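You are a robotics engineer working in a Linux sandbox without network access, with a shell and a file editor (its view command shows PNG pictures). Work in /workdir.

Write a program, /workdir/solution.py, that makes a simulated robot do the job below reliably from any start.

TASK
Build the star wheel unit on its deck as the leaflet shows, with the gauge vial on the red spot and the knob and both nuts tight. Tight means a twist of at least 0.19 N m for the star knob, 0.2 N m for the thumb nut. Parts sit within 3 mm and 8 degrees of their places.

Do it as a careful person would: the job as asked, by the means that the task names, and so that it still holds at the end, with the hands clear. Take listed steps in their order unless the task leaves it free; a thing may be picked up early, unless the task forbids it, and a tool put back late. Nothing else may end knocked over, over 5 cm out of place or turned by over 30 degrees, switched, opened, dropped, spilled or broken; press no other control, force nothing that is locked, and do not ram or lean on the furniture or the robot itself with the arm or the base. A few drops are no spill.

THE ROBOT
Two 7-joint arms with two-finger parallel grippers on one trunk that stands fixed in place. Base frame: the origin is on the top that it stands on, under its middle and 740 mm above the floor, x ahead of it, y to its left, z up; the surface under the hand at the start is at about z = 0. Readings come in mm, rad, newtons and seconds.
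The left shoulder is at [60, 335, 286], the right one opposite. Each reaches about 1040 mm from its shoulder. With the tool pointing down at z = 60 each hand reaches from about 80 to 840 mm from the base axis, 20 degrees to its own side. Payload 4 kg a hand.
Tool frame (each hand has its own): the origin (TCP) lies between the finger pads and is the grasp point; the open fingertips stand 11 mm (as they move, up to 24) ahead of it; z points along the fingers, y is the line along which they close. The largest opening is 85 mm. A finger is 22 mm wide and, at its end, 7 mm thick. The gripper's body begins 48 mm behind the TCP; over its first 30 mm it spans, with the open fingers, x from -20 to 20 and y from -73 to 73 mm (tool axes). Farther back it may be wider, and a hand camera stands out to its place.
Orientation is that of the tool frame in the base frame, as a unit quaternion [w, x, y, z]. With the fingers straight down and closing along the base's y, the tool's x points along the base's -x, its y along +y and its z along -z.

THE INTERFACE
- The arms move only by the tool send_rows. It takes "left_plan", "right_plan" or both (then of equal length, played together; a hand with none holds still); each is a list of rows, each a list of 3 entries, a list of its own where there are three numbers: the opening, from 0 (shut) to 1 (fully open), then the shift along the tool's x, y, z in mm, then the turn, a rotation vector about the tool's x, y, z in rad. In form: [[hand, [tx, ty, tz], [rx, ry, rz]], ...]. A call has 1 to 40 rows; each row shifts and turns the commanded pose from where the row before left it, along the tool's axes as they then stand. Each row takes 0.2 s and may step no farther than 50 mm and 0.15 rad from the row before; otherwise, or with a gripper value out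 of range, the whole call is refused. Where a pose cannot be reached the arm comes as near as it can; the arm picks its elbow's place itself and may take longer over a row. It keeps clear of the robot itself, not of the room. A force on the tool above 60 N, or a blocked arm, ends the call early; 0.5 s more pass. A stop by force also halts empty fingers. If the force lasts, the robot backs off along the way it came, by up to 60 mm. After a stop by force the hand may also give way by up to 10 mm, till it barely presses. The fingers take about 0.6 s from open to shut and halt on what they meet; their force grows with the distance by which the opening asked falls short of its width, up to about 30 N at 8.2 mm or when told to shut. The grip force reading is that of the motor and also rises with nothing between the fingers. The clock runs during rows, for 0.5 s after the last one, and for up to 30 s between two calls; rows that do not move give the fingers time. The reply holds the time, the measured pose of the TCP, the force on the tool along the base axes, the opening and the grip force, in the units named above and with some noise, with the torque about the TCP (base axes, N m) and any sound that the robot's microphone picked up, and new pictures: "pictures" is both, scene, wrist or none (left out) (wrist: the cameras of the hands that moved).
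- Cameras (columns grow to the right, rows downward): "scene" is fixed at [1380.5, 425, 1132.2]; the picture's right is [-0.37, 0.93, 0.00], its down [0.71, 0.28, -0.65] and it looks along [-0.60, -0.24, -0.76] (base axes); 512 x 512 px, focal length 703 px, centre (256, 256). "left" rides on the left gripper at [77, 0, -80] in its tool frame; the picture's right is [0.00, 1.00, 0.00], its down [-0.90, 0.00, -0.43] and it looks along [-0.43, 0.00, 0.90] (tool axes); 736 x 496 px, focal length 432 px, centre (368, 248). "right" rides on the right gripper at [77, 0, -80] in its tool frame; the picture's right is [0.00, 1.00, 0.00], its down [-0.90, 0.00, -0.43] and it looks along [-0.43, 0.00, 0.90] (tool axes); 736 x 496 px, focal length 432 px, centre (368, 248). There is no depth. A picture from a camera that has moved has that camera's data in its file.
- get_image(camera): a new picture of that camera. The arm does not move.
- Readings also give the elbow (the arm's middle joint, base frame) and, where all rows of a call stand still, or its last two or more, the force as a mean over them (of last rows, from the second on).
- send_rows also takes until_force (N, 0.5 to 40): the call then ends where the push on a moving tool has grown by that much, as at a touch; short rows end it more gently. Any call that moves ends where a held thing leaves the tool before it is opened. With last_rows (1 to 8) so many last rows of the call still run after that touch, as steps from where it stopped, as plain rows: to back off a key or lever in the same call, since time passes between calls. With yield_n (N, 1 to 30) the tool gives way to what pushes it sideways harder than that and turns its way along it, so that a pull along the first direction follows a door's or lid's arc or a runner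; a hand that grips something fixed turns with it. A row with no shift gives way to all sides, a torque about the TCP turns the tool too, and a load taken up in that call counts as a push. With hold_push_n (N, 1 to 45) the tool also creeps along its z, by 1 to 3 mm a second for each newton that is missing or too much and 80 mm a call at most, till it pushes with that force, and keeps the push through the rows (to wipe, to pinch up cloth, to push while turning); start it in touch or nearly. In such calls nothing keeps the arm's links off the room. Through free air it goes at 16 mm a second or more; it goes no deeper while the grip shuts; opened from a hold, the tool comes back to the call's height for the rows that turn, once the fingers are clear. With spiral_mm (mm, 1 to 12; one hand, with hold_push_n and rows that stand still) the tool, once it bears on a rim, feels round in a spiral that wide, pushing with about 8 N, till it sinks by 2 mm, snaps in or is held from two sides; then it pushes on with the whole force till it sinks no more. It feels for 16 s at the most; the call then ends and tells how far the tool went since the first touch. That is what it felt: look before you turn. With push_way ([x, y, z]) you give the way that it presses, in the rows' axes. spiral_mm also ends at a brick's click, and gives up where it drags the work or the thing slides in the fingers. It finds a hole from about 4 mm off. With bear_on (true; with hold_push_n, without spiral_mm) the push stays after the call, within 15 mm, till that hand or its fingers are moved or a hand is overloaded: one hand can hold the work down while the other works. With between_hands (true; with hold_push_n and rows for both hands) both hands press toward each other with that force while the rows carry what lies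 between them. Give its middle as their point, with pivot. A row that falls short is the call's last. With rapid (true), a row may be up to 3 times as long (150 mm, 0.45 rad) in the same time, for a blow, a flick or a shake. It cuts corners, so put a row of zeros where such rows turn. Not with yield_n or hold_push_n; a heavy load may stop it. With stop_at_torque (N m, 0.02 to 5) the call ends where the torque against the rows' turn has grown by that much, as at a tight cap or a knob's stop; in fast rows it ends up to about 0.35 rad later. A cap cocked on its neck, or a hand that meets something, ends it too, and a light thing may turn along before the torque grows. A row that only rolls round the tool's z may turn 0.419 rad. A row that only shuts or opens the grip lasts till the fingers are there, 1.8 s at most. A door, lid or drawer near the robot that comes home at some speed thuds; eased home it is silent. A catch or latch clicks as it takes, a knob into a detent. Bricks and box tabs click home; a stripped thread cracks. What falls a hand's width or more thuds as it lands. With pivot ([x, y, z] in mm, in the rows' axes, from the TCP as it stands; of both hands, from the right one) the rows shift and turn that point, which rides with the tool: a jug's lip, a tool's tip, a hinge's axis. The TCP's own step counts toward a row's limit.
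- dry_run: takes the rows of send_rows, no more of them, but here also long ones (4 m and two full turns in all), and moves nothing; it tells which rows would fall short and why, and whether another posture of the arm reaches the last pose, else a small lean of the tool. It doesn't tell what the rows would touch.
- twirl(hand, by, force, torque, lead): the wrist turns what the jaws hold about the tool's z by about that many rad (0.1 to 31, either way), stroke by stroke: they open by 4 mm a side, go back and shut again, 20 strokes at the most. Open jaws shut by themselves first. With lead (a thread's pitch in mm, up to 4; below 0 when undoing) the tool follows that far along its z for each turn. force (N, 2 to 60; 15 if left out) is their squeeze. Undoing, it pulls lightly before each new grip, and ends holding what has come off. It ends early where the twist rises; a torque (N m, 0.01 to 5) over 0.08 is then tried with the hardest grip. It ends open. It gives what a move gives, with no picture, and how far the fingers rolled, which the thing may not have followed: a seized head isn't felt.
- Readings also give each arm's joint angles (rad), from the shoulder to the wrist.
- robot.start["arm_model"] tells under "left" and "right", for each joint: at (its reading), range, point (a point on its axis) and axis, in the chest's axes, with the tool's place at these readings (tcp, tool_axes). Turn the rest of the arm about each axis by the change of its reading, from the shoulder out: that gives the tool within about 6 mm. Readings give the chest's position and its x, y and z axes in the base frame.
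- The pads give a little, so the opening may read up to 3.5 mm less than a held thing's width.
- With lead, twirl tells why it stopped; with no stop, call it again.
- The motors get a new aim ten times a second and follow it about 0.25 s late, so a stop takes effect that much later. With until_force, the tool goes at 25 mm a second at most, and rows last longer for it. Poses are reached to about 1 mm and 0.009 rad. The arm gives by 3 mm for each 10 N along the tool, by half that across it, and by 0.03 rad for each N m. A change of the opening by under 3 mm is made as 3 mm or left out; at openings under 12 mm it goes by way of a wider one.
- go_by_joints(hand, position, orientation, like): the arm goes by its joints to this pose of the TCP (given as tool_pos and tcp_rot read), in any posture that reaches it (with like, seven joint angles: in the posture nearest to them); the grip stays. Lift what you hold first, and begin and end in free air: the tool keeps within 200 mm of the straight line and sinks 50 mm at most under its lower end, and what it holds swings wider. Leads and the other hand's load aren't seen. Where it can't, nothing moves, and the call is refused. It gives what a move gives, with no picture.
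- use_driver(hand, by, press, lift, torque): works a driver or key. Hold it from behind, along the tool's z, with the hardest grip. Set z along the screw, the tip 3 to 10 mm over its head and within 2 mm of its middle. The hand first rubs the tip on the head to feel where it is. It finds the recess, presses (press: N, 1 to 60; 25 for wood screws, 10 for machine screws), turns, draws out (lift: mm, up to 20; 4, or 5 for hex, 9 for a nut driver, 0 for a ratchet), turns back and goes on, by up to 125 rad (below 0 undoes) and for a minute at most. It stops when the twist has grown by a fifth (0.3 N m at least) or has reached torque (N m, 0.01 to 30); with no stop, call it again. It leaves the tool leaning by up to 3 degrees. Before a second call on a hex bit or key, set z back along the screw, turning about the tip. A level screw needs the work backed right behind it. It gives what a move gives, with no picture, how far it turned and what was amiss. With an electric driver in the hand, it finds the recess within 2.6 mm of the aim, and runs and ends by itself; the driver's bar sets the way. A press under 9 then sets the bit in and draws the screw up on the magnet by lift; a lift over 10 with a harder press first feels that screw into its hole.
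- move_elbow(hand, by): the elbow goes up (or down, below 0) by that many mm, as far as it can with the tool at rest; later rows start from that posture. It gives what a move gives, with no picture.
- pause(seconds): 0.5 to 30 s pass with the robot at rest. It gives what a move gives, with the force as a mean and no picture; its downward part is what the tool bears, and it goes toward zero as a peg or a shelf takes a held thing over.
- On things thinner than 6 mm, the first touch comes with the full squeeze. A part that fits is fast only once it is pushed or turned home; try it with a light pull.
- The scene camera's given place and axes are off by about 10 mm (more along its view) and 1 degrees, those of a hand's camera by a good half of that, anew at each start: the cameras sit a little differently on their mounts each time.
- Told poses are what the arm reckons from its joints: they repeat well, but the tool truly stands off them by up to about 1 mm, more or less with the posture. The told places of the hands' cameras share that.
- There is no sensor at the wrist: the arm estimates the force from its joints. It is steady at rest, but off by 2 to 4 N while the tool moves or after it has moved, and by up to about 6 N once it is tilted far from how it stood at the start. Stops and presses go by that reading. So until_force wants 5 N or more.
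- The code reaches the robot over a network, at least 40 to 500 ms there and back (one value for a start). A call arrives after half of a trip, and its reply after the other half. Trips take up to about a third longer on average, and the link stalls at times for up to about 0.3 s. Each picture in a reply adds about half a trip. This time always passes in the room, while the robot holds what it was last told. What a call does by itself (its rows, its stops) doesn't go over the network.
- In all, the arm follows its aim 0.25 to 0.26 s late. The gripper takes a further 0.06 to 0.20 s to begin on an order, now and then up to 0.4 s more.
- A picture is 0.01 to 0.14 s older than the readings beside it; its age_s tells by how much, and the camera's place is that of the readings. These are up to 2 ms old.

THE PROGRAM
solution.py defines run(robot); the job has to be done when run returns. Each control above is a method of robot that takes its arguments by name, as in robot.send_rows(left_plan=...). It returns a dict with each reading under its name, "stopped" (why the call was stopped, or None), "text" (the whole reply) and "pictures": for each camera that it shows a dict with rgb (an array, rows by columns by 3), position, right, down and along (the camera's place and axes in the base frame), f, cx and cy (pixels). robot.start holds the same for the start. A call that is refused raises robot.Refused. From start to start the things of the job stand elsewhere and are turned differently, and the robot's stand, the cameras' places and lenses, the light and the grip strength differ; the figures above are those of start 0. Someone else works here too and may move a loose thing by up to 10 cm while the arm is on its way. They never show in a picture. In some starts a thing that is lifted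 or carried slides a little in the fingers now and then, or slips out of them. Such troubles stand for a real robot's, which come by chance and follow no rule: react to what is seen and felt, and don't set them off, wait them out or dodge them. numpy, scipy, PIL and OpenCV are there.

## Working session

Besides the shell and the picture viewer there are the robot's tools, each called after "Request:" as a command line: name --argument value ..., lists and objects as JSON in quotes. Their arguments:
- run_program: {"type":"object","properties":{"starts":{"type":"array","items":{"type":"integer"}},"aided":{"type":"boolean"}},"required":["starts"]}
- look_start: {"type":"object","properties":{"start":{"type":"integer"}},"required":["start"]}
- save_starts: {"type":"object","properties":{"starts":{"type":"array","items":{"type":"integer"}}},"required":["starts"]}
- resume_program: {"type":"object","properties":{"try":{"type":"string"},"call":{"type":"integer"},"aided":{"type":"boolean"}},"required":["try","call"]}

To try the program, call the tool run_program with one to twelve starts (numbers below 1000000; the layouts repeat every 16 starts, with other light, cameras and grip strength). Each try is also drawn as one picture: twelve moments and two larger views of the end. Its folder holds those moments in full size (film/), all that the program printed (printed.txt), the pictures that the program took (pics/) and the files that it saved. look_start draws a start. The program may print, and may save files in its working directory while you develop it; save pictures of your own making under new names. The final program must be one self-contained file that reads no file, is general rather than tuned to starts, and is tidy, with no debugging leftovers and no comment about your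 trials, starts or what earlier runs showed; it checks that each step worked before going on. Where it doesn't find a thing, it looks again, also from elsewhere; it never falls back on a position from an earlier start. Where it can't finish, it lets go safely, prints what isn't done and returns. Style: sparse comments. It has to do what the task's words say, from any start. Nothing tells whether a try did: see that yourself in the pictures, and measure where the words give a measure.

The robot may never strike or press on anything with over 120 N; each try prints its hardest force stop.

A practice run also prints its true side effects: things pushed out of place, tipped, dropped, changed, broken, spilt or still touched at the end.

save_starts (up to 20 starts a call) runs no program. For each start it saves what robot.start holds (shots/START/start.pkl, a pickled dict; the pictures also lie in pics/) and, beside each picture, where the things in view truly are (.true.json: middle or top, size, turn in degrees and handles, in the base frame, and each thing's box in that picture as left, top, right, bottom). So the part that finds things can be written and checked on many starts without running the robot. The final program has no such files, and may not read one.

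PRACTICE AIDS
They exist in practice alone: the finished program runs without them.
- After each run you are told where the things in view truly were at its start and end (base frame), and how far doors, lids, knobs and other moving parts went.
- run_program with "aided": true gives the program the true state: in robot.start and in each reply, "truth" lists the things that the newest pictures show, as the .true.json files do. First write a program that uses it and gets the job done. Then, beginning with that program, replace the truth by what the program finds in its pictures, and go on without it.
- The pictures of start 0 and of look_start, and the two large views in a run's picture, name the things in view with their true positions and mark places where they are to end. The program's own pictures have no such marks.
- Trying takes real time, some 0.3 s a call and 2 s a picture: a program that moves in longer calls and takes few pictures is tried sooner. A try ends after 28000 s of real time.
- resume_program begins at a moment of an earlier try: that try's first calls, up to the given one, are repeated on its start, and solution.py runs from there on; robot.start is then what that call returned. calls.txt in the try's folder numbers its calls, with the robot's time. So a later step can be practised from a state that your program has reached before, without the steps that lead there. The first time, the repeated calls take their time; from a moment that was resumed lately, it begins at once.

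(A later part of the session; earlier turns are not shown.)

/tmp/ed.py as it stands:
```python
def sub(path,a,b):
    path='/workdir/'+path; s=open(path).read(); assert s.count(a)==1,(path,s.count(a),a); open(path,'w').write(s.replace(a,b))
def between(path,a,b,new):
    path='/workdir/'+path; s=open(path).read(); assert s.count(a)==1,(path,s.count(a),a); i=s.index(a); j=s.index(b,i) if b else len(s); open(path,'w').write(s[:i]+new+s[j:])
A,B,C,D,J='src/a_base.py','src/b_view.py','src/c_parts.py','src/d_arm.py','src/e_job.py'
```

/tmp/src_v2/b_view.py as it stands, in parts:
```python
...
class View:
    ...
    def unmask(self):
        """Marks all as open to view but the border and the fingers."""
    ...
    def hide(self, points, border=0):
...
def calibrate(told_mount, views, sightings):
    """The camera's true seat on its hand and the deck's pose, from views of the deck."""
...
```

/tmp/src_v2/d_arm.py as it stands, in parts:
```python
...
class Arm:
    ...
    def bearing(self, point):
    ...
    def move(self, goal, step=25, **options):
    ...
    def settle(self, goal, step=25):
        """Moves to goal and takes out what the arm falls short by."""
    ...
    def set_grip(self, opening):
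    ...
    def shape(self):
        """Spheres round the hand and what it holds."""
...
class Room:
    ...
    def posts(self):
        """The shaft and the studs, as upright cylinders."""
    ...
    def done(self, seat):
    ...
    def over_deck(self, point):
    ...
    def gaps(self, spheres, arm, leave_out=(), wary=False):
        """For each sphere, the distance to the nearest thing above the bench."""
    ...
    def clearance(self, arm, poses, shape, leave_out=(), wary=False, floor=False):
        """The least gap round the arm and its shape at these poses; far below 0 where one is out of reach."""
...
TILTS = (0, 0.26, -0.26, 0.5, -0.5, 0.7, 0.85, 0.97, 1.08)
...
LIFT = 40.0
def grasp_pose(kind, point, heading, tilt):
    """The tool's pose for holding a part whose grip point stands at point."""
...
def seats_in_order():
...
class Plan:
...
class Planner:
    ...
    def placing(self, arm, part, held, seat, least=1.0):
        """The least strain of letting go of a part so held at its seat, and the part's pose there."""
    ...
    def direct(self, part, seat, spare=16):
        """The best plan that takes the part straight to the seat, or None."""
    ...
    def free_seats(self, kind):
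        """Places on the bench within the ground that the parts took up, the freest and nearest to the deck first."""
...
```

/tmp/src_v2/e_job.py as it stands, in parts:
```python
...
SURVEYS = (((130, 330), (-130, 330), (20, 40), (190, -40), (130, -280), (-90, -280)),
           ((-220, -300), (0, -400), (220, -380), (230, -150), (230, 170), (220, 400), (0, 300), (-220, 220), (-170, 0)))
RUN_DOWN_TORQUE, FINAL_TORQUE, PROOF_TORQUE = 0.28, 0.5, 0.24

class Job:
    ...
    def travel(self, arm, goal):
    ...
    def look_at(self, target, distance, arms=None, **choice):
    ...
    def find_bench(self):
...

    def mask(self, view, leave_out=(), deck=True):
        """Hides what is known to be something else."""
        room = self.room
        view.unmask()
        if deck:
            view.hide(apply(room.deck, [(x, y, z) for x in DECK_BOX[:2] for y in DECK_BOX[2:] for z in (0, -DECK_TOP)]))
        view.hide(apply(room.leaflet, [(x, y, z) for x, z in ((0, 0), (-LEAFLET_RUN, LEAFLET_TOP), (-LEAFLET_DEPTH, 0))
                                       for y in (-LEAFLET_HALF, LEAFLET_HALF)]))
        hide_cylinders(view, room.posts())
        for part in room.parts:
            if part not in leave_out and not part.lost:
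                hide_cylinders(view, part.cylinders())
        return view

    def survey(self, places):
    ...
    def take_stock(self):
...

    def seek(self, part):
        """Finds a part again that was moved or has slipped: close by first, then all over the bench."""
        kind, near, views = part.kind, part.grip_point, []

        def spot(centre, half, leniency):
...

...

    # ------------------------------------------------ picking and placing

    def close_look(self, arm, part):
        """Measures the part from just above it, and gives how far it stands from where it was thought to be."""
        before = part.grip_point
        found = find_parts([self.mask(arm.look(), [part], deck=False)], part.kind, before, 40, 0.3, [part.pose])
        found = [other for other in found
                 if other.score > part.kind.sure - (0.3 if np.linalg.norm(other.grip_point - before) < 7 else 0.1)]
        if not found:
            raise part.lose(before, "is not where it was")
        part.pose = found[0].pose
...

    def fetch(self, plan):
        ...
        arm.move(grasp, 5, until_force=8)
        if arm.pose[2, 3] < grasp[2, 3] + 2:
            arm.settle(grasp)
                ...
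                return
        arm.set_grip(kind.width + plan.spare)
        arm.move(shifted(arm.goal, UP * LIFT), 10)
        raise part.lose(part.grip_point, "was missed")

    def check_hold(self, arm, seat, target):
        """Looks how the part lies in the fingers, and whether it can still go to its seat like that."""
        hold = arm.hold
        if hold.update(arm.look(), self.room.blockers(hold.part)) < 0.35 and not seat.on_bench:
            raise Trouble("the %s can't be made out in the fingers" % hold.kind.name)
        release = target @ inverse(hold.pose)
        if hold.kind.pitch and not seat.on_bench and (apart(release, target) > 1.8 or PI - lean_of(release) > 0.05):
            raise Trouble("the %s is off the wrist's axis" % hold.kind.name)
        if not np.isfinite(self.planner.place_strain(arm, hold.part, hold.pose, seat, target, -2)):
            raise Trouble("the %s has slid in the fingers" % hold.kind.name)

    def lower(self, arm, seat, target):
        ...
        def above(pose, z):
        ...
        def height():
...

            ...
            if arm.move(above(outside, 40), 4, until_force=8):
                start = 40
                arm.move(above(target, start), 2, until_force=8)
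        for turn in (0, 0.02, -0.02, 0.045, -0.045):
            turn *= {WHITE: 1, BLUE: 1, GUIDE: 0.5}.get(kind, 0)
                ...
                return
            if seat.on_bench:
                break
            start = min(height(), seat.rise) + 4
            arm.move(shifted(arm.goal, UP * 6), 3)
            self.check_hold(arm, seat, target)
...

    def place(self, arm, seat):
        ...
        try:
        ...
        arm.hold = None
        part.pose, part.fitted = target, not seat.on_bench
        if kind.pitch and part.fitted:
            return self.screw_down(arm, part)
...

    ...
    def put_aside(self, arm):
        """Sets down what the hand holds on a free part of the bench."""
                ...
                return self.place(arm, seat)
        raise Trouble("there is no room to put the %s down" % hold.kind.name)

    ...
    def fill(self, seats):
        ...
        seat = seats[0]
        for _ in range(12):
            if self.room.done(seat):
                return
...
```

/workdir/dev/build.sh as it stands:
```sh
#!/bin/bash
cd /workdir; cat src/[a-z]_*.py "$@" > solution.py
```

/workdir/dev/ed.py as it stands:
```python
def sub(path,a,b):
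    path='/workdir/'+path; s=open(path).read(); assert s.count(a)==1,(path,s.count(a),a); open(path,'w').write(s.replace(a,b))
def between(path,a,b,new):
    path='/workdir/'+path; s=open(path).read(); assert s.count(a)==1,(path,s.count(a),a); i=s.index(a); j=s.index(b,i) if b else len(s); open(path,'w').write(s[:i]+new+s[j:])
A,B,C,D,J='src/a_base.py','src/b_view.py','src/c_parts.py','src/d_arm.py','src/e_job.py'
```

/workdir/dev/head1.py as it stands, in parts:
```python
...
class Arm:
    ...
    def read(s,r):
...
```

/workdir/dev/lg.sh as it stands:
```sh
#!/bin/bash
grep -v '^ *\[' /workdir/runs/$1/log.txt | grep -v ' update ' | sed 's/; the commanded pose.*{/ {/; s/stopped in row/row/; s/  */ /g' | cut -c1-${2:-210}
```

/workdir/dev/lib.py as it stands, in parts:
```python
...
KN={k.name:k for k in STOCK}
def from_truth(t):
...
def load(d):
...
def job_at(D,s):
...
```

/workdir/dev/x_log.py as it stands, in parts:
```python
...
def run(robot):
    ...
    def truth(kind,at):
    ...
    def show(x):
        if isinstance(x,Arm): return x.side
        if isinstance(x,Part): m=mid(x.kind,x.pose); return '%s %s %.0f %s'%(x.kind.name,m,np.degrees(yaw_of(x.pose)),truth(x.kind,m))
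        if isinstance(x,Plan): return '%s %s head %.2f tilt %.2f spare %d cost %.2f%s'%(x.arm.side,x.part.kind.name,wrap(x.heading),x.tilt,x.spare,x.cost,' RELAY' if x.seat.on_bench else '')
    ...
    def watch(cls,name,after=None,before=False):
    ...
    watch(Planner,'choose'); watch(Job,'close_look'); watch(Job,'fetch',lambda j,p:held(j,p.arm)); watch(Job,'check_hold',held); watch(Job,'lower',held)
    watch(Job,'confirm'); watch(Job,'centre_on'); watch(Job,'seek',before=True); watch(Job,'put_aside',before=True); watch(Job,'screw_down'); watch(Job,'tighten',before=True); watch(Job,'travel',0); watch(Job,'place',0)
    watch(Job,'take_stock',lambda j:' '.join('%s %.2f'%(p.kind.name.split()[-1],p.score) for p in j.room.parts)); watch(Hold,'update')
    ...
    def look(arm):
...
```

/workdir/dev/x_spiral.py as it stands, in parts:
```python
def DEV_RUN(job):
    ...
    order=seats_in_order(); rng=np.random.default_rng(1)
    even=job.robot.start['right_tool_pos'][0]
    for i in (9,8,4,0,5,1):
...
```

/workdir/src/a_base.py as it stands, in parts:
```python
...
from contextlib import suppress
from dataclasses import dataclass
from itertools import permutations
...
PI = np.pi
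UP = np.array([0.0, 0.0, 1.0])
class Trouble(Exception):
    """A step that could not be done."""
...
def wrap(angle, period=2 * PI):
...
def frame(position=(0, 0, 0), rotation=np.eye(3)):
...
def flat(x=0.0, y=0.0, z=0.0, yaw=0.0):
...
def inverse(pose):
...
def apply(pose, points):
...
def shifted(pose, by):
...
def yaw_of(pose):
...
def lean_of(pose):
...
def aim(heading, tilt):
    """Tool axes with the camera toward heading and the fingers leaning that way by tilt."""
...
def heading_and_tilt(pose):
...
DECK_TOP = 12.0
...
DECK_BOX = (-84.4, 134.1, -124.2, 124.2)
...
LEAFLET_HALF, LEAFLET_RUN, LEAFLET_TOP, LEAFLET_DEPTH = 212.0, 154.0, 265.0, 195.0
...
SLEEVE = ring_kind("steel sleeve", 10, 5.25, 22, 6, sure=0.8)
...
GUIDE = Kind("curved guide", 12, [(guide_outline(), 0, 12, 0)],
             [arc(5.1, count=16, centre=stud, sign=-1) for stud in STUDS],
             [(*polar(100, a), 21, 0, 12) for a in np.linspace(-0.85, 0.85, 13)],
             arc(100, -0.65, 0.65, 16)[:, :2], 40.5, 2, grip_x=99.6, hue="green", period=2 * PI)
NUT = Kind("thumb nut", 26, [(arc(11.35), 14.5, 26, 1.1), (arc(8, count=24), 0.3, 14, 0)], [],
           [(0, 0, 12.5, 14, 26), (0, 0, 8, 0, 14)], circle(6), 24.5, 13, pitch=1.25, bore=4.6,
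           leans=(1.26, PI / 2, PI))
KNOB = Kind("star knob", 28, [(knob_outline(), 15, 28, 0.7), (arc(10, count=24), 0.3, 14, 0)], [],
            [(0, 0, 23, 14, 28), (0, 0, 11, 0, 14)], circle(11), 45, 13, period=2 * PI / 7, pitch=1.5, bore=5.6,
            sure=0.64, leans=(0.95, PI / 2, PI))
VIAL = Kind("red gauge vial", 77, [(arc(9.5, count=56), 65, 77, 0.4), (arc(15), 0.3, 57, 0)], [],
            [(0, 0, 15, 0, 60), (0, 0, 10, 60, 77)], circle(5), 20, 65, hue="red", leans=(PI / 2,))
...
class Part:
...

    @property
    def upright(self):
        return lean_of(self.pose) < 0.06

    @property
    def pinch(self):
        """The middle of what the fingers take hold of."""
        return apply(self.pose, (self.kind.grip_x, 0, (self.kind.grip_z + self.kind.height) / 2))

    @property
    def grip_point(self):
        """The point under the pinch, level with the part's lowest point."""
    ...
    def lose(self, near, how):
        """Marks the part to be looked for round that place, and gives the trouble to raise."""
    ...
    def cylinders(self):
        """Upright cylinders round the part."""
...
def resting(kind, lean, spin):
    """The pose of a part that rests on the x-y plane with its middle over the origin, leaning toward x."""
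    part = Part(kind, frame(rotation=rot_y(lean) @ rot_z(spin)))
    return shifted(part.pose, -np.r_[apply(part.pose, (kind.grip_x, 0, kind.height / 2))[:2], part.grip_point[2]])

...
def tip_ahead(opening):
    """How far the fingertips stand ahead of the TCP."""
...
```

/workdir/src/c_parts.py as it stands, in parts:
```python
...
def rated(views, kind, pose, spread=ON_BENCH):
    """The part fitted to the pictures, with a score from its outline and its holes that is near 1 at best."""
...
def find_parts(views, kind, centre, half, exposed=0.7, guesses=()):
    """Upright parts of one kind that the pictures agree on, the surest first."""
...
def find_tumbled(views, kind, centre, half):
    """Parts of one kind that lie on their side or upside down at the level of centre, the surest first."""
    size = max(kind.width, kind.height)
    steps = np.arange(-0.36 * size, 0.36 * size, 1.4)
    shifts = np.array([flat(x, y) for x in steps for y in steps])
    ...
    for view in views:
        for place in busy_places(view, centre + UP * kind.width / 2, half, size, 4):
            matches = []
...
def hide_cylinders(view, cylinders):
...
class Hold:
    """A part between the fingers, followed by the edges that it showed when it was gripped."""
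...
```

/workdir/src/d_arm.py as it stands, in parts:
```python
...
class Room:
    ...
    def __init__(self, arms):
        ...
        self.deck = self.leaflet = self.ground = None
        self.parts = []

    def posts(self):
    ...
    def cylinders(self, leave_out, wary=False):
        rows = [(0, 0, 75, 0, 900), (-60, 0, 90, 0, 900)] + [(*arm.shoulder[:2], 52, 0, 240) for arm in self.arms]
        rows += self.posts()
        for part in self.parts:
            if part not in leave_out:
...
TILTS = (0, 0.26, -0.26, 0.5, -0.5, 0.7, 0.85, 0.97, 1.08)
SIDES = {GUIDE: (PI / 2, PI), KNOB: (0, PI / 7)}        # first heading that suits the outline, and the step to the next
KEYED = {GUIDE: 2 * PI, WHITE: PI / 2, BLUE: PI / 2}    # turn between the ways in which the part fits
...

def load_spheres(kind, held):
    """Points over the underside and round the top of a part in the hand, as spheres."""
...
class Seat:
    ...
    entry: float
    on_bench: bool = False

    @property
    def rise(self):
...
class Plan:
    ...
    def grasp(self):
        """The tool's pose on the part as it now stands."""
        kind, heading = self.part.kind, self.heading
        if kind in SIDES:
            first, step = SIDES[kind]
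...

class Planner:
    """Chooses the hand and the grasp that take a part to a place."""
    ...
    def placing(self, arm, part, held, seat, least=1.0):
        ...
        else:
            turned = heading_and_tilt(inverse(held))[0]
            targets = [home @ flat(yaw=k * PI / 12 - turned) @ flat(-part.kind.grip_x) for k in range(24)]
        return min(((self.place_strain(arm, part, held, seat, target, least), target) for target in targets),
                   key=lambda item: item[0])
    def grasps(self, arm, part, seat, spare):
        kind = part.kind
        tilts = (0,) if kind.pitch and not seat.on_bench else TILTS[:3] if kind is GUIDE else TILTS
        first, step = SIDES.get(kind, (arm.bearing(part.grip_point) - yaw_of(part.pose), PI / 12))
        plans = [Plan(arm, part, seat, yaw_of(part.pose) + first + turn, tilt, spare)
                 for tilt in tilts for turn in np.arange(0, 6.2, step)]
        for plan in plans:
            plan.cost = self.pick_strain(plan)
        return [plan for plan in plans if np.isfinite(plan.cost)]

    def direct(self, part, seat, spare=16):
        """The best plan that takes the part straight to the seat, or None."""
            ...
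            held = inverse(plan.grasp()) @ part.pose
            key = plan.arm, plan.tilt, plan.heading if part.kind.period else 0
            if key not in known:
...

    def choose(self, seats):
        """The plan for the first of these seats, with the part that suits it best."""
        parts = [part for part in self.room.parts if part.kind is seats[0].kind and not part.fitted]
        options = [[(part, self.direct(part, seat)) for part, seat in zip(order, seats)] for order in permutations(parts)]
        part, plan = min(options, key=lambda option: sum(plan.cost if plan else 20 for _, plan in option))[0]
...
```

```bash
cd /workdir; cat > /tmp/e3.py <<'EOF'
exec(open('/workdir/dev/ed.py').read())
# ---- grasps and planning
sub(D,'''SIDES = {GUIDE''','''RIGHTING_TILTS = np.arange(-0.78, 1.1, 0.13)
SIDES = {GUIDE''')
sub(D,'''def load_spheres(kind, held):''','''def lowest_corner(pose, kind):
    """The height of the fingertips' lowest corner."""
    return apply(pose, [(x, 0, tip_ahead(kind.width)) for x in (-11, 11)])[:, 2].min()


def pinch_pose(part, heading, tilt):
    """The tool's pose for holding a part that lies on its side or stands on its head."""
    kind, axes = part.kind, aim(heading, tilt)
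    pose = frame(part.pinch - axes[:, 2] * (tip_ahead(kind.width) - 6), axes)
    pose = shifted(pose, part.pose[:3, 2] * max(0, kind.grip_z - lowest_corner(inverse(part.pose) @ pose, kind)))
    return shifted(pose, UP * max(0, part.grip_point[2] + 1.8 - lowest_corner(pose, kind)))


def load_spheres(kind, held):''')
sub(D,"    on_bench: bool = False\n","    on_bench: bool = False\n    lean: float = 0\n")
between(D,"        kind, heading = self.part.kind, self.heading\n","class Planner:",'''        part, heading = self.part, self.heading
        if not part.upright:
            heading += wrap(part.axis_heading - heading, PI) * part.lying
            return pinch_pose(part, heading, self.tilt)
        if part.kind in SIDES:
            first, step = SIDES[part.kind]
            heading += wrap(yaw_of(part.pose) + first - heading, step)
        return grasp_pose(part.kind, part.grip_point, heading, self.tilt)

    def hover(self):
        grasp = self.grasp()
        return shifted(grasp, UP * (self.part.cylinders()[:, 4].max() + 22 - lowest_corner(grasp, self.part.kind)))


''')
sub(A,'''    @property
    def pinch(self):''','''    @property
    def lying(self):
        return 0.6 < lean_of(self.pose) < 2.6

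    @property
    def axis_heading(self):
        return np.arctan2(self.pose[1, 2], self.pose[0, 2])

    @property
    def pinch(self):''')
sub(A,"        return lean_of(self.pose) < 0.06\n","        return lean_of(self.pose) <= 0.6\n")
sub(D,'''            turned = heading_and_tilt(inverse(held))[0]
            targets = [home @ flat(yaw=k * PI / 12 - turned) @ flat(-part.kind.grip_x) for k in range(24)]
''','''            spin = -heading_and_tilt(inverse(held))[0]
            targets = [home @ flat(yaw=k * PI / 12) @ resting(part.kind, lean, spin)
                       for lean in {seat.lean, -seat.lean} for k in range(24)]
''')
between(D,"        tilts = (0,) if kind.pitch and not seat.on_bench","        for plan in plans:\n            plan.cost",'''        tilts = (0,) if kind.pitch and not seat.on_bench else TILTS[:3] if kind is GUIDE else TILTS
        first, step = SIDES.get(kind, (arm.bearing(part.grip_point) - yaw_of(part.pose), PI / 12))
        first += yaw_of(part.pose)
        if not part.upright:
            tilts, first, step = RIGHTING_TILTS, part.axis_heading, PI if part.lying else PI / 6
        plans = [Plan(arm, part, seat, first + turn, tilt, spare) for tilt in tilts for turn in np.arange(0, 6.2, step)]
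        if part.lying:
            plans = [plan for plan in plans if plan.grasp()[:3, 2] @ part.pose[:3, 2] < 0.05]
''')
sub(D,"plan.heading if part.kind.period else 0","plan.heading if part.kind.period or part.lying else 0")
sub(D,'''    def choose(self, seats):''','''    def standing(self, part, stops):
        """A plan that stands the part upright at one of these stops, or None."""
        for spare in (16, 8):
            for stop in stops:
                plan = self.direct(part, stop, spare)
                if plan:
                    return plan
        return None

    def righting(self, part):
        """A plan that stands a tumbled part up, or else lays it down where that can be done."""
        stops = self.free_seats(part.kind)[:30:2]
        plan = part.lying and self.standing(part, stops)
        if plan:
            return plan
        for spare in (16, 8):
            for stop in stops:
                plan = self.direct(part, replace(stop, lean=PI / 2), spare)
                if plan and self.standing(Part(part.kind, plan.target), stops[:5]):
                    return plan
        raise Trouble("no hand can stand the %s up" % part.kind.name)

    def choose(self, seats):''')
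sub(D,'''        options = [[(part, self.direct(part, seat))''','''        for part in parts:
            if not part.upright:
                return self.righting(part)
        options = [[(part, self.direct(part, seat))''')
sub(A,"from dataclasses import dataclass","from dataclasses import dataclass, replace")
sub(D,"        self.parts = []\n","        self.parts, self.obstacles = [], []\n")
sub(D,"        rows += self.posts()\n","        rows += self.posts() + self.obstacles\n")
# ---- seeking
sub(C,"half, size, 4):","half, size, 2 if half < 50 else 5):")
between(J,"    def mask(self, view, leave_out=(), deck=True):","        hide_cylinders(view, room.posts())",'''    def mask(self, view, leave_out=(), deck=True, leaflet=True):
        """Hides what is known to be something else."""
        room = self.room
        view.unmask()
        if deck:
            view.hide(apply(room.deck, [(x, y, z) for x in DECK_BOX[:2] for y in DECK_BOX[2:] for z in (0, -DECK_TOP)]))
        if leaflet:
            view.hide(apply(room.leaflet, [(x, y, z) for y in (-LEAFLET_HALF, LEAFLET_HALF)
                                           for x, z in ((0, 0), (-LEAFLET_RUN, LEAFLET_TOP), (-LEAFLET_DEPTH, 0))]))
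''')
between(J,"    def seek(self, part):","    # ------------------------------------------------ picking and placing",'''    def candidates(self, kind, views, centre, half):
        """What looks like a stray part of this kind, on the bench or on the deck, the likeliest first."""
        found, wide = [], half > 50
        for on_deck in (False, True):
            masked = [self.mask(view, deck=wide and not on_deck, leaflet=wide) for view in views]
            level = np.r_[centre[:2], self.room.deck[2, 3] - (0 if on_deck else DECK_TOP)]
            found += [part for find in (find_parts, find_tumbled) for part in find(masked, kind, level, half)
                      if self.room.over_deck(part.grip_point) == on_deck]
        return sorted(found, key=lambda part: -part.score)

    def inspect(self, guess):
        """Looks at a candidate from close by and from two sides, and gives what it turns out to be."""
        distance = 150 + 1.2 * max(guess.kind.height, 2 * np.ptp(guess.kind.face[:, 1]))
        views = [self.look_at(guess.cylinders()[:, :2].mean(0).tolist() + [guess.pinch[2]], distance,
                              turns=side * np.array([0.9, 0.5, 1.4, 0.1]), tilts=(0.85, 0.65, 0.25, 0, 0.45))
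                 for side in (1, -1)]
        found = self.candidates(guess.kind, [view for view in views if view], guess.grip_point, 40)
        return found[0] if found else replace(guess, score=0)

    def seek(self, part):
        """Finds a part again that was moved or has slipped: close by first, then all over the bench."""
        kind, near, views, inspected = part.kind, part.grip_point, [], []

        def spotted(centre, half, least, leniency):
            for guess in self.candidates(kind, views, centre, half):
                seen = any(np.linalg.norm(guess.grip_point - place) < 15 for place, _ in inspected)
                if guess.score > least and not seen:
                    part.pose = guess.pose
                    inspected.append((guess.grip_point, self.inspect(guess)))
                best = max((found for _, found in inspected), key=lambda found: found.score, default=None)
                if best and best.score > (kind.sure if best.upright else TUMBLED_SURE) - leniency:
                    part.pose, part.lost = best.pose, False
                    return True
            return False

        for turn, least, leniency in ((0, 0.55, 0), (1.0, 0.5, 0), (-1.0, 0.42, 0.05)):
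            view = self.look_at(near, 320, turns=(turn, 0.6 * turn, turn + 0.5, turn - 0.5))
            views += [view] if view else []
            if spotted(near, 170, least, leniency):
                return
        for places, leniency in zip(SURVEYS, (0.05, 0.2)):
            views += self.survey(places)
            if spotted(self.room.deck[:3, 3], 540, 0.42, leniency):
                return
        raise Trouble("the %s was not found again" % kind.name)

''')
sub(J,"RUN_DOWN_TORQUE, FINAL","TUMBLED_SURE = 0.6\nRUN_DOWN_TORQUE, FINAL")
between(J,"        before = part.grip_point\n","        if not found:\n            raise part.lose(before",'''        before, view = part.grip_point, self.mask(arm.look(), [part], deck=False, leaflet=False)
        if part.upright:
            found = [other for other in find_parts([view], part.kind, before, 40, 0.3, [part.pose])
                     if other.score > part.kind.sure - (0.3 if np.linalg.norm(other.grip_point - before) < 7 else 0.1)]
        else:
            found = [other for other in [rated([view], part.kind, part.pose)] if other.score > 0.3]
''')
between(J,"        if arm.pose[2, 3] < grasp[2, 3] + 2:","        arm.set_grip(kind.width + plan.spare)\n        arm.move(shifted(arm.goal, UP * LIFT), 10)",'''        short = arm.pose[2, 3] - grasp[2, 3]
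        if short < 2:
            arm.settle(grasp)
        if short < 0.7 * (kind.height - kind.grip_z):
            arm.set_grip(0)
            if abs(arm.opening - kind.width) < 3.5:
                arm.hold = Hold(arm.look(), part)
                arm.move(shifted(arm.goal, UP * LIFT), 12)
                if short >= 2 and not plan.seat.on_bench:
                    raise Trouble("the %s lay askew" % kind.name)
                return
''')
sub(J,'''                start = 40
                arm.move(above(target, start), 2, until_force=8)
''','''                arm.move(above(target, 40), 2, until_force=8)
                start = 3 if arm.move(above(target, 3), 4, until_force=8) else height() + 4
''')
sub(J,'''            if seat.on_bench:
                break
''','''            if seat.on_bench:
                self.room.obstacles.append((*target[:2, 3], 30, 0, height()))
                break
''')
sub(J,'''        part.pose, part.fitted = target, not seat.on_bench
''','''        part.lost = seat.lean > 0 or not part.upright
        part.pose, part.fitted = target, not seat.on_bench
''')
between(J,"        hold = arm.hold\n        for seat in self.planner.free_seats","        raise Trouble(\"there is no room",'''        hold = arm.hold
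        for lean in (0, *hold.kind.leans):
            for seat in self.planner.free_seats(hold.kind)[:25]:
                seat.lean = lean
                if np.isfinite(self.planner.placing(arm, hold.part, hold.pose, seat)[0]):
                    return self.place(arm, seat)
''')
sub(J,"        for _ in range(12):\n            if self.room.done","        for _ in range(16):\n            if self.room.done")
sub(J,'''        views = [self.look_at(guess.cylinders()[:, :2].mean(0).tolist() + [guess.pinch[2]], distance,
                              turns=side * np.array([0.9, 0.5, 1.4, 0.1]), tilts=(0.85, 0.65, 0.25, 0, 0.45))
                 for side in (1, -1)]''','''        views = [self.look_at(guess.middle, distance, turns=side * np.array([0.9, 0.5, 1.4, 0.1]), tilts=tilts)
                 for side, tilts in ((1, (0, 0.25, -0.2, 0.65)), (-1, (0, 0.25, 0.85, 0.65)))]''')
sub(J,"guess.kind, [view for view in views if view], guess.grip_point, 40)","guess.kind, [view for view in views if view], guess.middle, 40)")
sub(A,'''    @property
    def pinch(self):''','''    @property
    def middle(self):
        return apply(self.pose, (self.kind.grip_x, 0, self.kind.height / 2))

    @property
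    def pinch(self):''')
sub(A,"-np.r_[apply(part.pose, (kind.grip_x, 0, kind.height / 2))[:2], part.grip_point[2]]","-np.r_[part.middle[:2], part.grip_point[2]]")
sub(C,'''    size = max(kind.width, kind.height)
''','''    if not kind.leans:
        return []
    size = max(kind.width, kind.height)
''')
sub('dev/x_log.py',"watch(Job,'seek',before=True);","watch(Job,'seek',before=True); watch(Job,'inspect');")
sub('dev/x_log.py',"'%s %s %.0f %s'%(x.kind.name,m,np.degrees(yaw_of(x.pose)),truth(x.kind,m))","'%s %s %.0f %s %s'%(x.kind.name,m,np.degrees(yaw_of(x.pose) if x.upright else x.axis_heading),('s%.2f '%x.score if x not in job.room.parts else '')+('' if x.upright else 'LEAN%.0f'%np.degrees(lean_of(x.pose))),truth(x.kind,m))")
EOF
python3 /tmp/e3.py; cat > dev/t_right.py <<'EOF'
exec(open('/workdir/dev/lib.py').read())
rng=np.random.default_rng(int(sys.argv[1]))
for d in sorted(glob.glob('/workdir/runs/01[156]_*'))[int(sys.argv[1]):int(sys.argv[2])]:
    D=pickle.load(open(d+'/data.pkl','rb')); n=int(d.split('start')[1])
    D.setdefault('start',pickle.load(open(f'/workdir/shots/{n%16}/start.pkl','rb')))
    job=job_at(D,dict(parts=[])); room=job.room
    room.parts=[from_truth(t) for t in D['truth'] if t['name'] in KN]
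    room.ground=cv2.convexHull(np.array([p.grip_point[:2] for p in room.parts],np.float32))
    out=[]; t0=time.time()
    for seats in seats_in_order():
        for i in range(len(seats)):
            kind=seats[0].kind
            if kind in (NUT,SLEEVE,KNOB,VIAL):
                p=[q for q in room.parts if q.kind is kind and not q.fitted][0]; keep=p.pose
                for lean in kind.leans:
                    for _ in range(50):
                        p.pose=flat(*(keep[:2,3]+rng.normal(0,25,2)),0,rng.uniform(0,7))@resting(kind,lean,0)
                        if room.gaps(load_spheres(kind,p.pose),None,[p]).min()>3: break
                    s='%s%.0f'%(kind.name.split()[-1][:3],np.degrees(lean))
                    for _ in range(3):
                        try: b=job.planner.righting(p)
                        except Trouble: s+=':NONE'; break
                        t2=heading_and_tilt(b.target@inverse(p.pose)@b.grasp())[1]
                        s+=':%s%.1f>%.1f'%(b.arm.side[0],b.tilt,t2); p.pose=b.target
                        if p.upright: break
                    out.append(s)
                p.pose=keep
            for _ in range(3):
                b=job.planner.choose(seats[i:])
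                b.part.pose=b.target; b.part.fitted=not b.seat.on_bench
                if b.part.fitted: break
    print(n%16,' '.join(out),'%.0fs'%(time.time()-t0),flush=True)
EOF
(python3 dev/t_right.py 0 4 & python3 dev/t_right.py 4 8; wait)
```

```text
0 sle90:r0.0>-0.0:l0.8>-0.8 sle90:l-0.5>1.1 nut72:l0.4>-0.9 nut90:NONE nut180:r0.8>-0.8:l-0.4>1.2 nut72:l-0.1>1.1 nut90:l-0.4>1.2 nut180:r0.8>-0.8:l-0.4>1.2 via90:NONE kno54:l0.0>0.9 kno90:l-0.4>1.2 kno180:r-0.5>1.1:r-0.4>1.2 63s
3 sle90:l0.1>0.1:r0.9>-0.7 sle90:r0.3>0.3:l0.8>-0.8 nut72:l-0.1>1.1 nut90:l-0.4>1.2 nut180:l-0.5>1.1:r0.7>-0.9 nut72:l-0.1>1.1 nut90:NONE nut180:l-0.5>1.1:r0.7>-0.9 via90:l0.4>-1.2 kno54:l-0.5>0.1:l-0.4>1.2 kno90:r0.8>-0.8 kno180:l-0.5>1.1:r0.7>-0.9 80s
8 sle90:l0.8>-0.8 sle90:r-0.5>1.1 nut72:l0.4>-0.9 nut90:l0.7>-0.9 nut180:l0.8>-0.8:l-0.7>0.9 nut72:r-0.3>1.0 nut90:l0.7>-0.9 nut180:l0.8>-0.8:r-0.4>1.2 via90:l0.0>1.6 kno54:r0.1>-0.8 kno90:l0.7>-0.9 kno180:l0.8>-0.8:r0.7>-0.9 52s
4 sle90:l0.0>0.0:r0.8>-0.8 sle90:r-0.5>1.1 nut72:r-0.1>1.1 nut90:r-0.4>1.2 nut180:r-0.5>1.1:l-0.4>1.2 nut72:r-0.1>1.1 nut90:l0.0>0.0:r0.8>-0.8 nut180:r-0.5>1.1:l-0.4>1.2 via90:NONE kno54:l0.0>0.9 kno90:l-0.4>1.2 kno180:r-0.4>1.2:l-0.4>1.2 57s
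1 sle90:r0.8>-0.8 sle90:l0.8>-0.8 nut72:r0.4>-0.9 nut90:l-0.4>1.2 nut180:r-0.8>0.8:l-0.4>1.2 nut72:l0.4>-0.9 nut90:r-0.7>0.9 nut180:r-0.8>0.8:l-0.4>1.2 via90:l0.4>-1.2 kno54:l0.0>0.9 kno90:l-0.4>1.2 kno180:r-0.5>1.1:r-0.4>1.2 50s
5 sle90:l-0.5>1.1 sle90:l0.0>0.0:r0.8>-0.8 nut72:l0.4>-0.9 nut90:l-0.4>1.2 nut180:r0.8>-0.8:l-0.5>1.1 nut72:l0.3>-0.1:l-0.4>1.2 nut90:r0.0>0.0:l-0.4>1.2 nut180:l-0.5>1.1:l0.7>-0.9 via90:l0.5>-1.1 kno54:l0.0>0.9 kno90:r-0.7>0.9 kno180:r0.8>-0.8:l-0.4>1.2 57s
15 sle90:NONE sle90:NONE nut72:l0.4>-0.9 nut90:l-0.4>1.2 nut180:l0.8>-0.8:l-0.5>1.1 nut72:r-0.3>1.0 nut90:r-0.5>1.1 nut180:l0.8>-0.8:l-0.5>1.1 via90:l0.0>1.6 kno54:r-0.7>0.3 kno90:r-0.5>1.1 kno180:l0.8>-0.8:l-0.4>1.2 34s
2 sle90:l-0.5>1.1 sle90:l-0.7>0.9 nut72:l-0.3>1.0 nut90:l-0.5>1.1 nut180:r0.8>-0.8:r-0.4>1.2 nut72:l-0.3>1.0 nut90:l-0.4>1.2 nut180:r0.9>-0.7:l-0.4>1.2 via90:l0.4>-1.2 kno54:l0.0>0.9 kno90:l-0.4>1.2 kno180:r-0.5>1.1:r-0.5>1.1 85s
```

```bash
cd /workdir; cat > dev/x_drop.py <<'EOF'
def DEV_RUN(job):
    job.find_bench()
    for arm in job.arms: job.calibrate(arm)
    job.take_stock()
    order=seats_in_order(); rng=np.random.default_rng(int(job.robot.start['right_tool_pos'][0]))
    for i,tilt,z in ((6,0.6,45),(9,1.0,90),(4,0.8,30),(7,0.6,15),(9,0.7,50),(6,1.0,80)):
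      try:
        for _ in range(3):
            try:
                for p in job.room.parts:
                    if p.lost: job.seek(p)
                plan=job.planner.choose(order[i]); job.fetch(plan); break
            except Trouble as e: LOG('retry',e)
        arm,part=plan.arm,plan.part
        for stop in job.planner.free_seats(part.kind):
            spin=-heading_and_tilt(inverse(arm.hold.pose))[0]; t0=heading_and_tilt(arm.pose)[1]
            at=arm.deck@stop.pose; goal=shifted(at@flat(yaw=arm.bearing(at[:3,3])-yaw_of(at))@resting(part.kind,-tilt if t0<.4 else tilt,spin),UP*z)@inverse(arm.hold.pose)
            if job.room.clearance(arm,[goal],arm.shape(),[part])>25: break
        job.travel(arm,goal); arm.hold=None; arm.set_grip(85); part.lose(arm.pose[:3,3],''); LOG('=== DROPPED',part.kind.name)
        for _ in range(5):
            try:
                if part.lost: job.seek(part)
                if arm.hold: job.put_aside(arm); continue
                if part.upright: LOG('=== UPRIGHT'); break
                plan=job.planner.choose(order[i]); arm=plan.arm; job.fetch(plan); job.place(plan.arm,plan.seat)
            except Trouble as e:
                LOG('=== TROUBLE',e)
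                if 'again' in str(e) or 'no hand' in str(e): job.room.parts.remove(part); break
      except (Trouble,IndexError) as e: LOG('=== GAVE UP',e)
EOF
dev/build.sh dev/x_log.py dev/x_drop.py
```

```text
(no output)
```

Request:
run_program --starts '[68,72]' --aided true

```text
start 68: the program ran to its end; ended at 1281 s after 604 calls; force stops 0; side effects: star nut1 is still touched; picture: runs/028_start68/film.png
truly, at the start (base frame, mm): bronze collar middle [381.0, 201.0, 5.0], turned -42.0 degrees; white star wheel middle [620.0, 290.0, 11.0], turned 88.0 degrees; black spacer middle [409.0, -123.0, 7.0], turned -19.0 degrees; blue star wheel middle [792.0, 6.0, 11.0], turned 148.0 degrees; curved guide middle [158.0, -111.0, 6.0], turned 63.0 degrees; red gauge vial middle [884.0, -138.0, 39.0], turned -5.0 degrees; clamp disc middle [488.0, 185.0, 5.0], turned -140.0 degrees; steel sleeve middle [274.0, -11.0, 11.0], turned -98.0 degrees; steel sleeve middle [406.0, -52.0, 11.0], turned 167.0 degrees; star knob middle [334.0, -39.0, 14.0], turned -135.0 degrees; thumb nut middle [318.0, 120.0, 13.0], turned 75.0 degrees; thumb nut middle [220.0, 86.0, 13.0], turned 100.0 degrees; leaflet middle [550.0, -289.0, 133.0], turned -180.0 degrees
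truly, at the end (base frame, mm): bronze collar middle [381.0, 201.0, 5.0], turned -42.0 degrees; white star wheel middle [620.0, 290.0, 11.0], turned 88.0 degrees; black spacer middle [409.0, -123.0, 7.0], turned -19.0 degrees; blue star wheel middle [792.0, 6.0, 11.0], turned 148.0 degrees; curved guide middle [158.0, -111.0, 6.0], turned 63.0 degrees; red gauge vial middle [331.0, -128.0, 15.0], turned 33.0 degrees; clamp disc middle [488.0, 185.0, 5.0], turned -140.0 degrees; steel sleeve middle [406.0, -52.0, 11.0], turned 167.0 degrees; star knob middle [818.0, -114.0, 23.0], turned -40.0 degrees; thumb nut middle [589.0, 179.0, 13.0], turned 166.0 degrees; thumb nut middle [220.0, 86.0, 203.0], turned 101.0 degrees; leaflet middle [550.0, -289.0, 133.0], turned -180.0 degrees
time 1281.4 calls 604 real 1662

start 72: the program ran to its end; ended at 717 s after 274 calls; force stops 0; side effects: none; picture: runs/028_start72/film.png
truly, at the start (base frame, mm): bronze collar middle [489.0, -21.0, 5.0], turned 163.0 degrees; white star wheel middle [215.0, 317.0, 11.0], turned 121.0 degrees; black spacer middle [370.0, -334.0, 7.0], turned -146.0 degrees; blue star wheel middle [412.0, 277.0, 11.0], turned 93.0 degrees; curved guide middle [236.0, -259.0, 6.0], turned 88.0 degrees; red gauge vial middle [404.0, 466.0, 39.0], turned 75.0 degrees; clamp disc middle [446.0, -138.0, 5.0], turned 4.0 degrees; steel sleeve middle [224.0, -120.0, 11.0], turned -179.0 degrees; steel sleeve middle [307.0, -139.0, 11.0], turned 16.0 degrees; star knob middle [450.0, -270.0, 14.0], turned -117.0 degrees; thumb nut middle [366.0, -188.0, 13.0], turned 116.0 degrees; thumb nut middle [572.0, -282.0, 13.0], turned -104.0 degrees; leaflet middle [639.0, 50.0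, 133.0], turned -90.0 degrees
truly, at the end (base frame, mm): bronze collar middle [489.0, -21.0, 5.0], turned 163.0 degrees; white star wheel middle [215.0, 317.0, 11.0], turned 121.0 degrees; black spacer middle [370.0, -334.0, 7.0], turned -146.0 degrees; blue star wheel middle [412.0, 277.0, 11.0], turned 93.0 degrees; curved guide middle [236.0, -259.0, 6.0], turned 88.0 degrees; red gauge vial middle [405.0, 469.0, 39.0], turned 73.0 degrees; clamp disc middle [446.0, -138.0, 5.0], turned 4.0 degrees; steel sleeve middle [307.0, -139.0, 11.0], turned 16.0 degrees; star knob middle [347.0, 440.0, 14.0], turned 164.0 degrees; thumb nut middle [329.0, -271.0, 13.0], turned -153.0 degrees; thumb nut middle [572.0, -282.0, 13.0], turned -104.0 degrees; format log book middle [630.0, 550.0, 8.0], turned -85.0 degrees
Traceback (most recent call last):
  File "solution.py", line 1894, in run
    try: DEV_RUN(job)
         ~~~~~~~^^^^^
  File "solution.py", line 1916, in DEV_RUN
    spin=-heading_and_tilt(inverse(arm.hold.pose))[0]; t0=heading_and_tilt(arm.pose)[1]
                                   ^^^^^^^^^^^^^
AttributeError: 'NoneType' object has no attribute 'pose'

time 717.2 calls 274 real 889
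```

```bash
cd /workdir; dev/lg.sh 028_start68 175 | grep -v "check_hold\|STOP\|SOUND\|seek:" | sed 's/steel //g; s/thumb //g; s/star //g; s/red gauge //g; s/ 0 TRUE/ TRUE/g' | sed -n '2,75p' | cut -c8-170
```

```text
#88 choose -> left nut head -0.68 tilt 0.00 spare 16 cost 0.23 
#90 close_look left nut [318.71 120.17 13.27] -0 TRUE [318.0, 120.0, 13.0] yaw 75.0 tilt 0 -> 0.87 
#95 close_look left nut [318.73 119.88 13.27] -0 TRUE [318.0, 120.0, 13.0] yaw 75.0 tilt 0 -> 0.29 
#107 fetch left nut head -0.68 tilt 0.00 spare 16 cost 0.23 -> open 24.9 grip 41 f [-0.3 0.6 0.5] change [0. 0. 0.] [0. 0. 0.] at [318.96 120.79 53.17] TRUE [318.
#109 === DROPPED nut
#115 inspect nut [711.69 -80.79 13.23] 0 s0.77 TRUE [710.0, -80.0, 13.0] yaw 61.0 tilt 180 -> nut [710.4 -80.08 13.2 ] -69 s0.67 LEAN180 TRUE [710.0, -80.0,
#115 seek nut [710.4 -80.08 13.2 ] -69 LEAN180 TRUE [710.0, -80.0, 13.0] yaw 61.0 tilt 180 -> 
#115 choose -> left nut head -0.16 tilt 0.78 spare 16 cost 1.80 RELAY 
#118 close_look left nut [710.7 -80.17 13.2 ] -61 LEAN180 TRUE [710.0, -80.0, 13.0] yaw 61.0 tilt 180 -> 0.31 
#123 close_look left nut [710.6 -80.2 13.2] -52 LEAN180 TRUE [710.0, -80.0, 13.0] yaw 61.0 tilt 180 -> 0.10 
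#135 fetch left nut head -0.16 tilt 0.78 spare 16 cost 1.80 RELAY -> open 24.4 grip 41 f [-0.7 -2.4 1.9] change [0. 0. 0.] [0. 0. 0.] at [710.73 -80.21 53.41] TRU
#143 lower left seat[ 60. 200. -12.] [356.73 70.8 12.46] -> open 24.4 grip 41 f [ 1.1 0.2 -0.2] change [-0.03 -0.02 0.04] [-0.08 0. 0. ] at [349.49 59.34 11.85] TR
#155 inspect nut [349.56 59.34 12.74] -119 s0.65 LEAN90 TRUE [350.0, 59.0, 13.0] yaw 150.0 tilt 90 -> nut [349.85 58.64 12.68] -120 s0.44 LEAN90 TRUE [350.0
#163 inspect nut [471.24 -75.07 23.84] -90 s0.42 LEAN72 TRUE [350.0, 59.0, 13.0] yaw 150.0 tilt 90 -> nut [487.05 -89.38 23.82] 90 s0.35 LEAN72 TRUE [350.0,
#228 inspect nut [ 4.42 482.99 12.74] 31 s0.57 LEAN90 TRUE [220.0, 86.0, 13.0] yaw 100.0 tilt 0 -> nut [ 4.42 482.99 12.74] 31 s0.00 LEAN90 TRUE [220.0, 86.
#228 seek nut [349.85 58.64 12.68] -120 LEAN90 TRUE [350.0, 59.0, 13.0] yaw 150.0 tilt 90 -> 
#228 choose -> left nut head -2.09 tilt -0.65 spare 16 cost 3.06 RELAY 
#231 close_look left nut [349.8 58.14 12.67] -121 LEAN90 TRUE [350.0, 59.0, 13.0] yaw 150.0 tilt 90 -> 0.47 
#236 close_look left nut [349.9 57.82 12.66] -122 LEAN90 TRUE [350.0, 59.0, 13.0] yaw 150.0 tilt 90 -> 0.26 
#248 fetch left nut head -2.09 tilt -0.65 spare 16 cost 3.06 RELAY -> open 24.4 grip 41 f [-1.6 -1.5 3.7] change [0. 0. 0.] [0. 0. 0.] at [349.2 54.59 52.84] TRUE
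#253 lower left seat[180. -40. -12.] [590.08 179.87 -0.04] -> open 24.4 grip 41 f [-0.6 -0.3 -0.5] change [-0.09 -0.11 -0.01] [-0. -0.06 0. ] at [589.6 179.73 16.1
#265 inspect nut [589.38 179.25 13.24] -0 s0.96 TRUE [589.0, 179.0, 13.0] yaw 166.0 tilt 0 -> nut [589.44 179.49 13.23] -0 s0.90 TRUE [589.0, 179.0, 13.0] y
#265 seek nut [589.44 179.49 13.23] -0 TRUE [589.0, 179.0, 13.0] yaw 166.0 tilt 0 -> 
#265 === UPRIGHT
#265 choose -> left knob head -0.79 tilt 0.00 spare 16 cost 0.00 
#267 close_look left knob [334.18 -38.7 14.27] 32 TRUE [334.0, -39.0, 14.0] yaw -135.0 tilt 0 -> 0.58 
#272 close_look left knob [334.2 -38.65 14.27] 32 TRUE [334.0, -39.0, 14.0] yaw -135.0 tilt 0 -> 0.05 
#284 fetch left knob head -0.79 tilt 0.00 spare 16 cost 0.00 -> open 46.1 grip 41 f [-2.4 0. 0.4] change [0. 0. 0.] [0. 0. 0.] at [334.51 -38.6 54.15] TRUE [334.0,
#288 === DROPPED knob
#298 inspect knob [ 952.69 -249.21 18.94] 5 s0.69 LEAN54 TRUE [818.0, -114.0, 23.0] yaw -40.0 tilt 90 -> knob [ 950.46 -213.43 18.94] 5 s0.39 LEAN54 TRUE [818
#300 inspect knob [ 950.63 -226.04 18.94] 5 s0.68 LEAN54 TRUE [818.0, -114.0, 23.0] yaw -40.0 tilt 90 -> knob [ 976.54 -208.67 23.23] -175 s0.35 LEAN90 TRUE [
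#307 inspect knob [ 948.81 -204.64 18.94] 5 s0.68 LEAN54 TRUE [818.0, -114.0, 23.0] yaw -40.0 tilt 90 -> knob [ 977.58 -223.81 23.24] -175 s0.30 LEAN90 TRUE [
#315 inspect knob [657.56 -76. 35.24] -80 s0.44 LEAN90 TRUE [818.0, -114.0, 23.0] yaw -40.0 tilt 90 -> knob [667.56 -68.34 23.22] -0 s0.31 LEAN90 TRUE [818.0,
#350 inspect knob [ 121.7 -444.67 18.94] -94 s0.64 LEAN54 TRUE [818.0, -114.0, 23.0] yaw -40.0 tilt 90 -> knob [ 121.7 -444.67 18.94] -94 s0.00 LEAN54 TRUE [8
#350 inspect knob [ 164.23 -444.69 18.94] -86 s0.63 LEAN54 TRUE [818.0, -114.0, 23.0] yaw -40.0 tilt 90 -> knob [ 164.23 -444.69 18.94] -86 s0.00 LEAN54 TRUE 
#350 inspect knob [ 168.98 -477.77 18.95] -88 s0.59 LEAN54 TRUE [818.0, -114.0, 23.0] yaw -40.0 tilt 90 -> knob [ 168.98 -477.77 18.95] -88 s0.00 LEAN54 TRUE 
#355 inspect knob [ 958.19 -311.92 18.95] 5 s0.56 LEAN54 TRUE [818.0, -114.0, 23.0] yaw -40.0 tilt 90 -> knob [ 954.21 -271.47 18.94] 1 s0.37 LEAN54 TRUE [818
#355 inspect knob [ 46.66 -422.74 23.24] 133 s0.53 LEAN90 TRUE [818.0, -114.0, 23.0] yaw -40.0 tilt 90 -> knob [ 46.66 -422.74 23.24] 133 s0.00 LEAN90 TRUE [8
#355 inspect knob [ 65.45 385.44 23.24] 29 s0.47 LEAN90 TRUE [818.0, -114.0, 23.0] yaw -40.0 tilt 90 -> knob [ 65.45 385.44 23.24] 29 s0.00 LEAN90 TRUE [818.0
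#390 inspect knob [1053.07 -468.68 18.95] -78 s0.60 LEAN54 TRUE [818.0, -114.0, 23.0] yaw -40.0 tilt 90 -> knob [1053.07 -468.68 18.95] -78 s0.00 LEAN54 TRUE 
#396 inspect knob [ 182.41 -437.91 18.94] -88 s0.58 LEAN54 TRUE [818.0, -114.0, 23.0] yaw -40.0 tilt 90 -> knob [ 185.26 -432.62 18.94] -86 s0.34 LEAN54 TRUE 
#396 inspect knob [1023.79 -468.1 18.95] -82 s0.56 LEAN54 TRUE [818.0, -114.0, 23.0] yaw -40.0 tilt 90 -> knob [1023.79 -468.1 18.95] -82 s0.00 LEAN54 TRUE [8
#396 inspect knob [ 81.11 -472.03 18.95] -94 s0.54 LEAN54 TRUE [818.0, -114.0, 23.0] yaw -40.0 tilt 90 -> knob [ 81.11 -472.03 18.95] -94 s0.00 LEAN54 TRUE [8
#396 inspect knob [ 924.19 -470.13 18.95] -89 s0.53 LEAN54 TRUE [818.0, -114.0, 23.0] yaw -40.0 tilt 90 -> knob [ 924.19 -470.13 18.95] -89 s0.00 LEAN54 TRUE 
#396 seek !! the knob was not found again
#396 === TROUBLE the knob was not found again
#396 choose -> left sleeve head -1.01 tilt 0.00 spare 16 cost 0.00 
#401 close_look left sleeve [274.82 -11.83 11.19] TRUE [274.0, -11.0, 11.0] yaw -98.0 tilt 0 -> 0.85 
#406 close_look left sleeve [274.89 -11.92 11.17] TRUE [274.0, -11.0, 11.0] yaw -98.0 tilt 0 -> 0.12 
#418 fetch left sleeve head -1.01 tilt 0.00 spare 16 cost 0.00 -> open 20.0 grip 41 f [-1.1 -0.9 0.2] change [0. 0. 0.] [0. 0. 0.] at [275. -12.36 51.86] TRUE [27
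#421 travel !! the left hand found no clear way
#421 === GAVE UP the left hand found no clear way
#421 choose -> left vial head -0.52 tilt 0.85 spare 16 cost 2.11 
#423 close_look left vial [ 884.78 -138.91 38.68] TRUE [885.0, -139.0, 39.0] yaw -7.0 tilt 0 -> 0.89 
#428 close_look left vial [ 884.78 -138.95 38.67] 1 TRUE [885.0, -139.0, 39.0] yaw -7.0 tilt 0 -> 0.04 
#438 fetch left vial head -0.52 tilt 0.85 spare 16 cost 2.11 -> open 20.3 grip 41 f [ 0.6 -3.1 -0.2] change [0. 0. 0.] [0. 0. 0.] at [ 885.27 -139.39 78.75] T
#440 === DROPPED vial
#501 inspect vial [ 330.82 -127.11 15.18] -57 s0.48 LEAN90 TRUE [331.0, -128.0, 15.0] yaw 33.0 tilt 90 -> vial [ 318.33 -111.61 15.21] 123 s0.33 LEA
#580 seek !! the vial was not found again
#580 === TROUBLE the vial was not found again
#580 === GAVE UP list index out of range
#580 choose -> left nut head -0.99 tilt 0.00 spare 16 cost 0.49 
#584 close_look left nut [220.68 84.93 13.28] -0 TRUE [220.0, 86.0, 13.0] yaw 100.0 tilt 0 -> 0.73 
#589 close_look left nut [220.53 85. 13.3 ] -0 TRUE [220.0, 86.0, 13.0] yaw 100.0 tilt 0 -> 0.16 
#601 fetch left nut head -0.99 tilt 0.00 spare 16 cost 0.49 -> open 24.9 grip 40 f [-0.7 -1.3 0.8] change [0. 0. 0.] [0. 0. 0.] at [220.63 85.88 53.1 ] TRUE [220.
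#604 travel !! the left hand found no clear way
#604 === GAVE UP the left hand found no clear way
```

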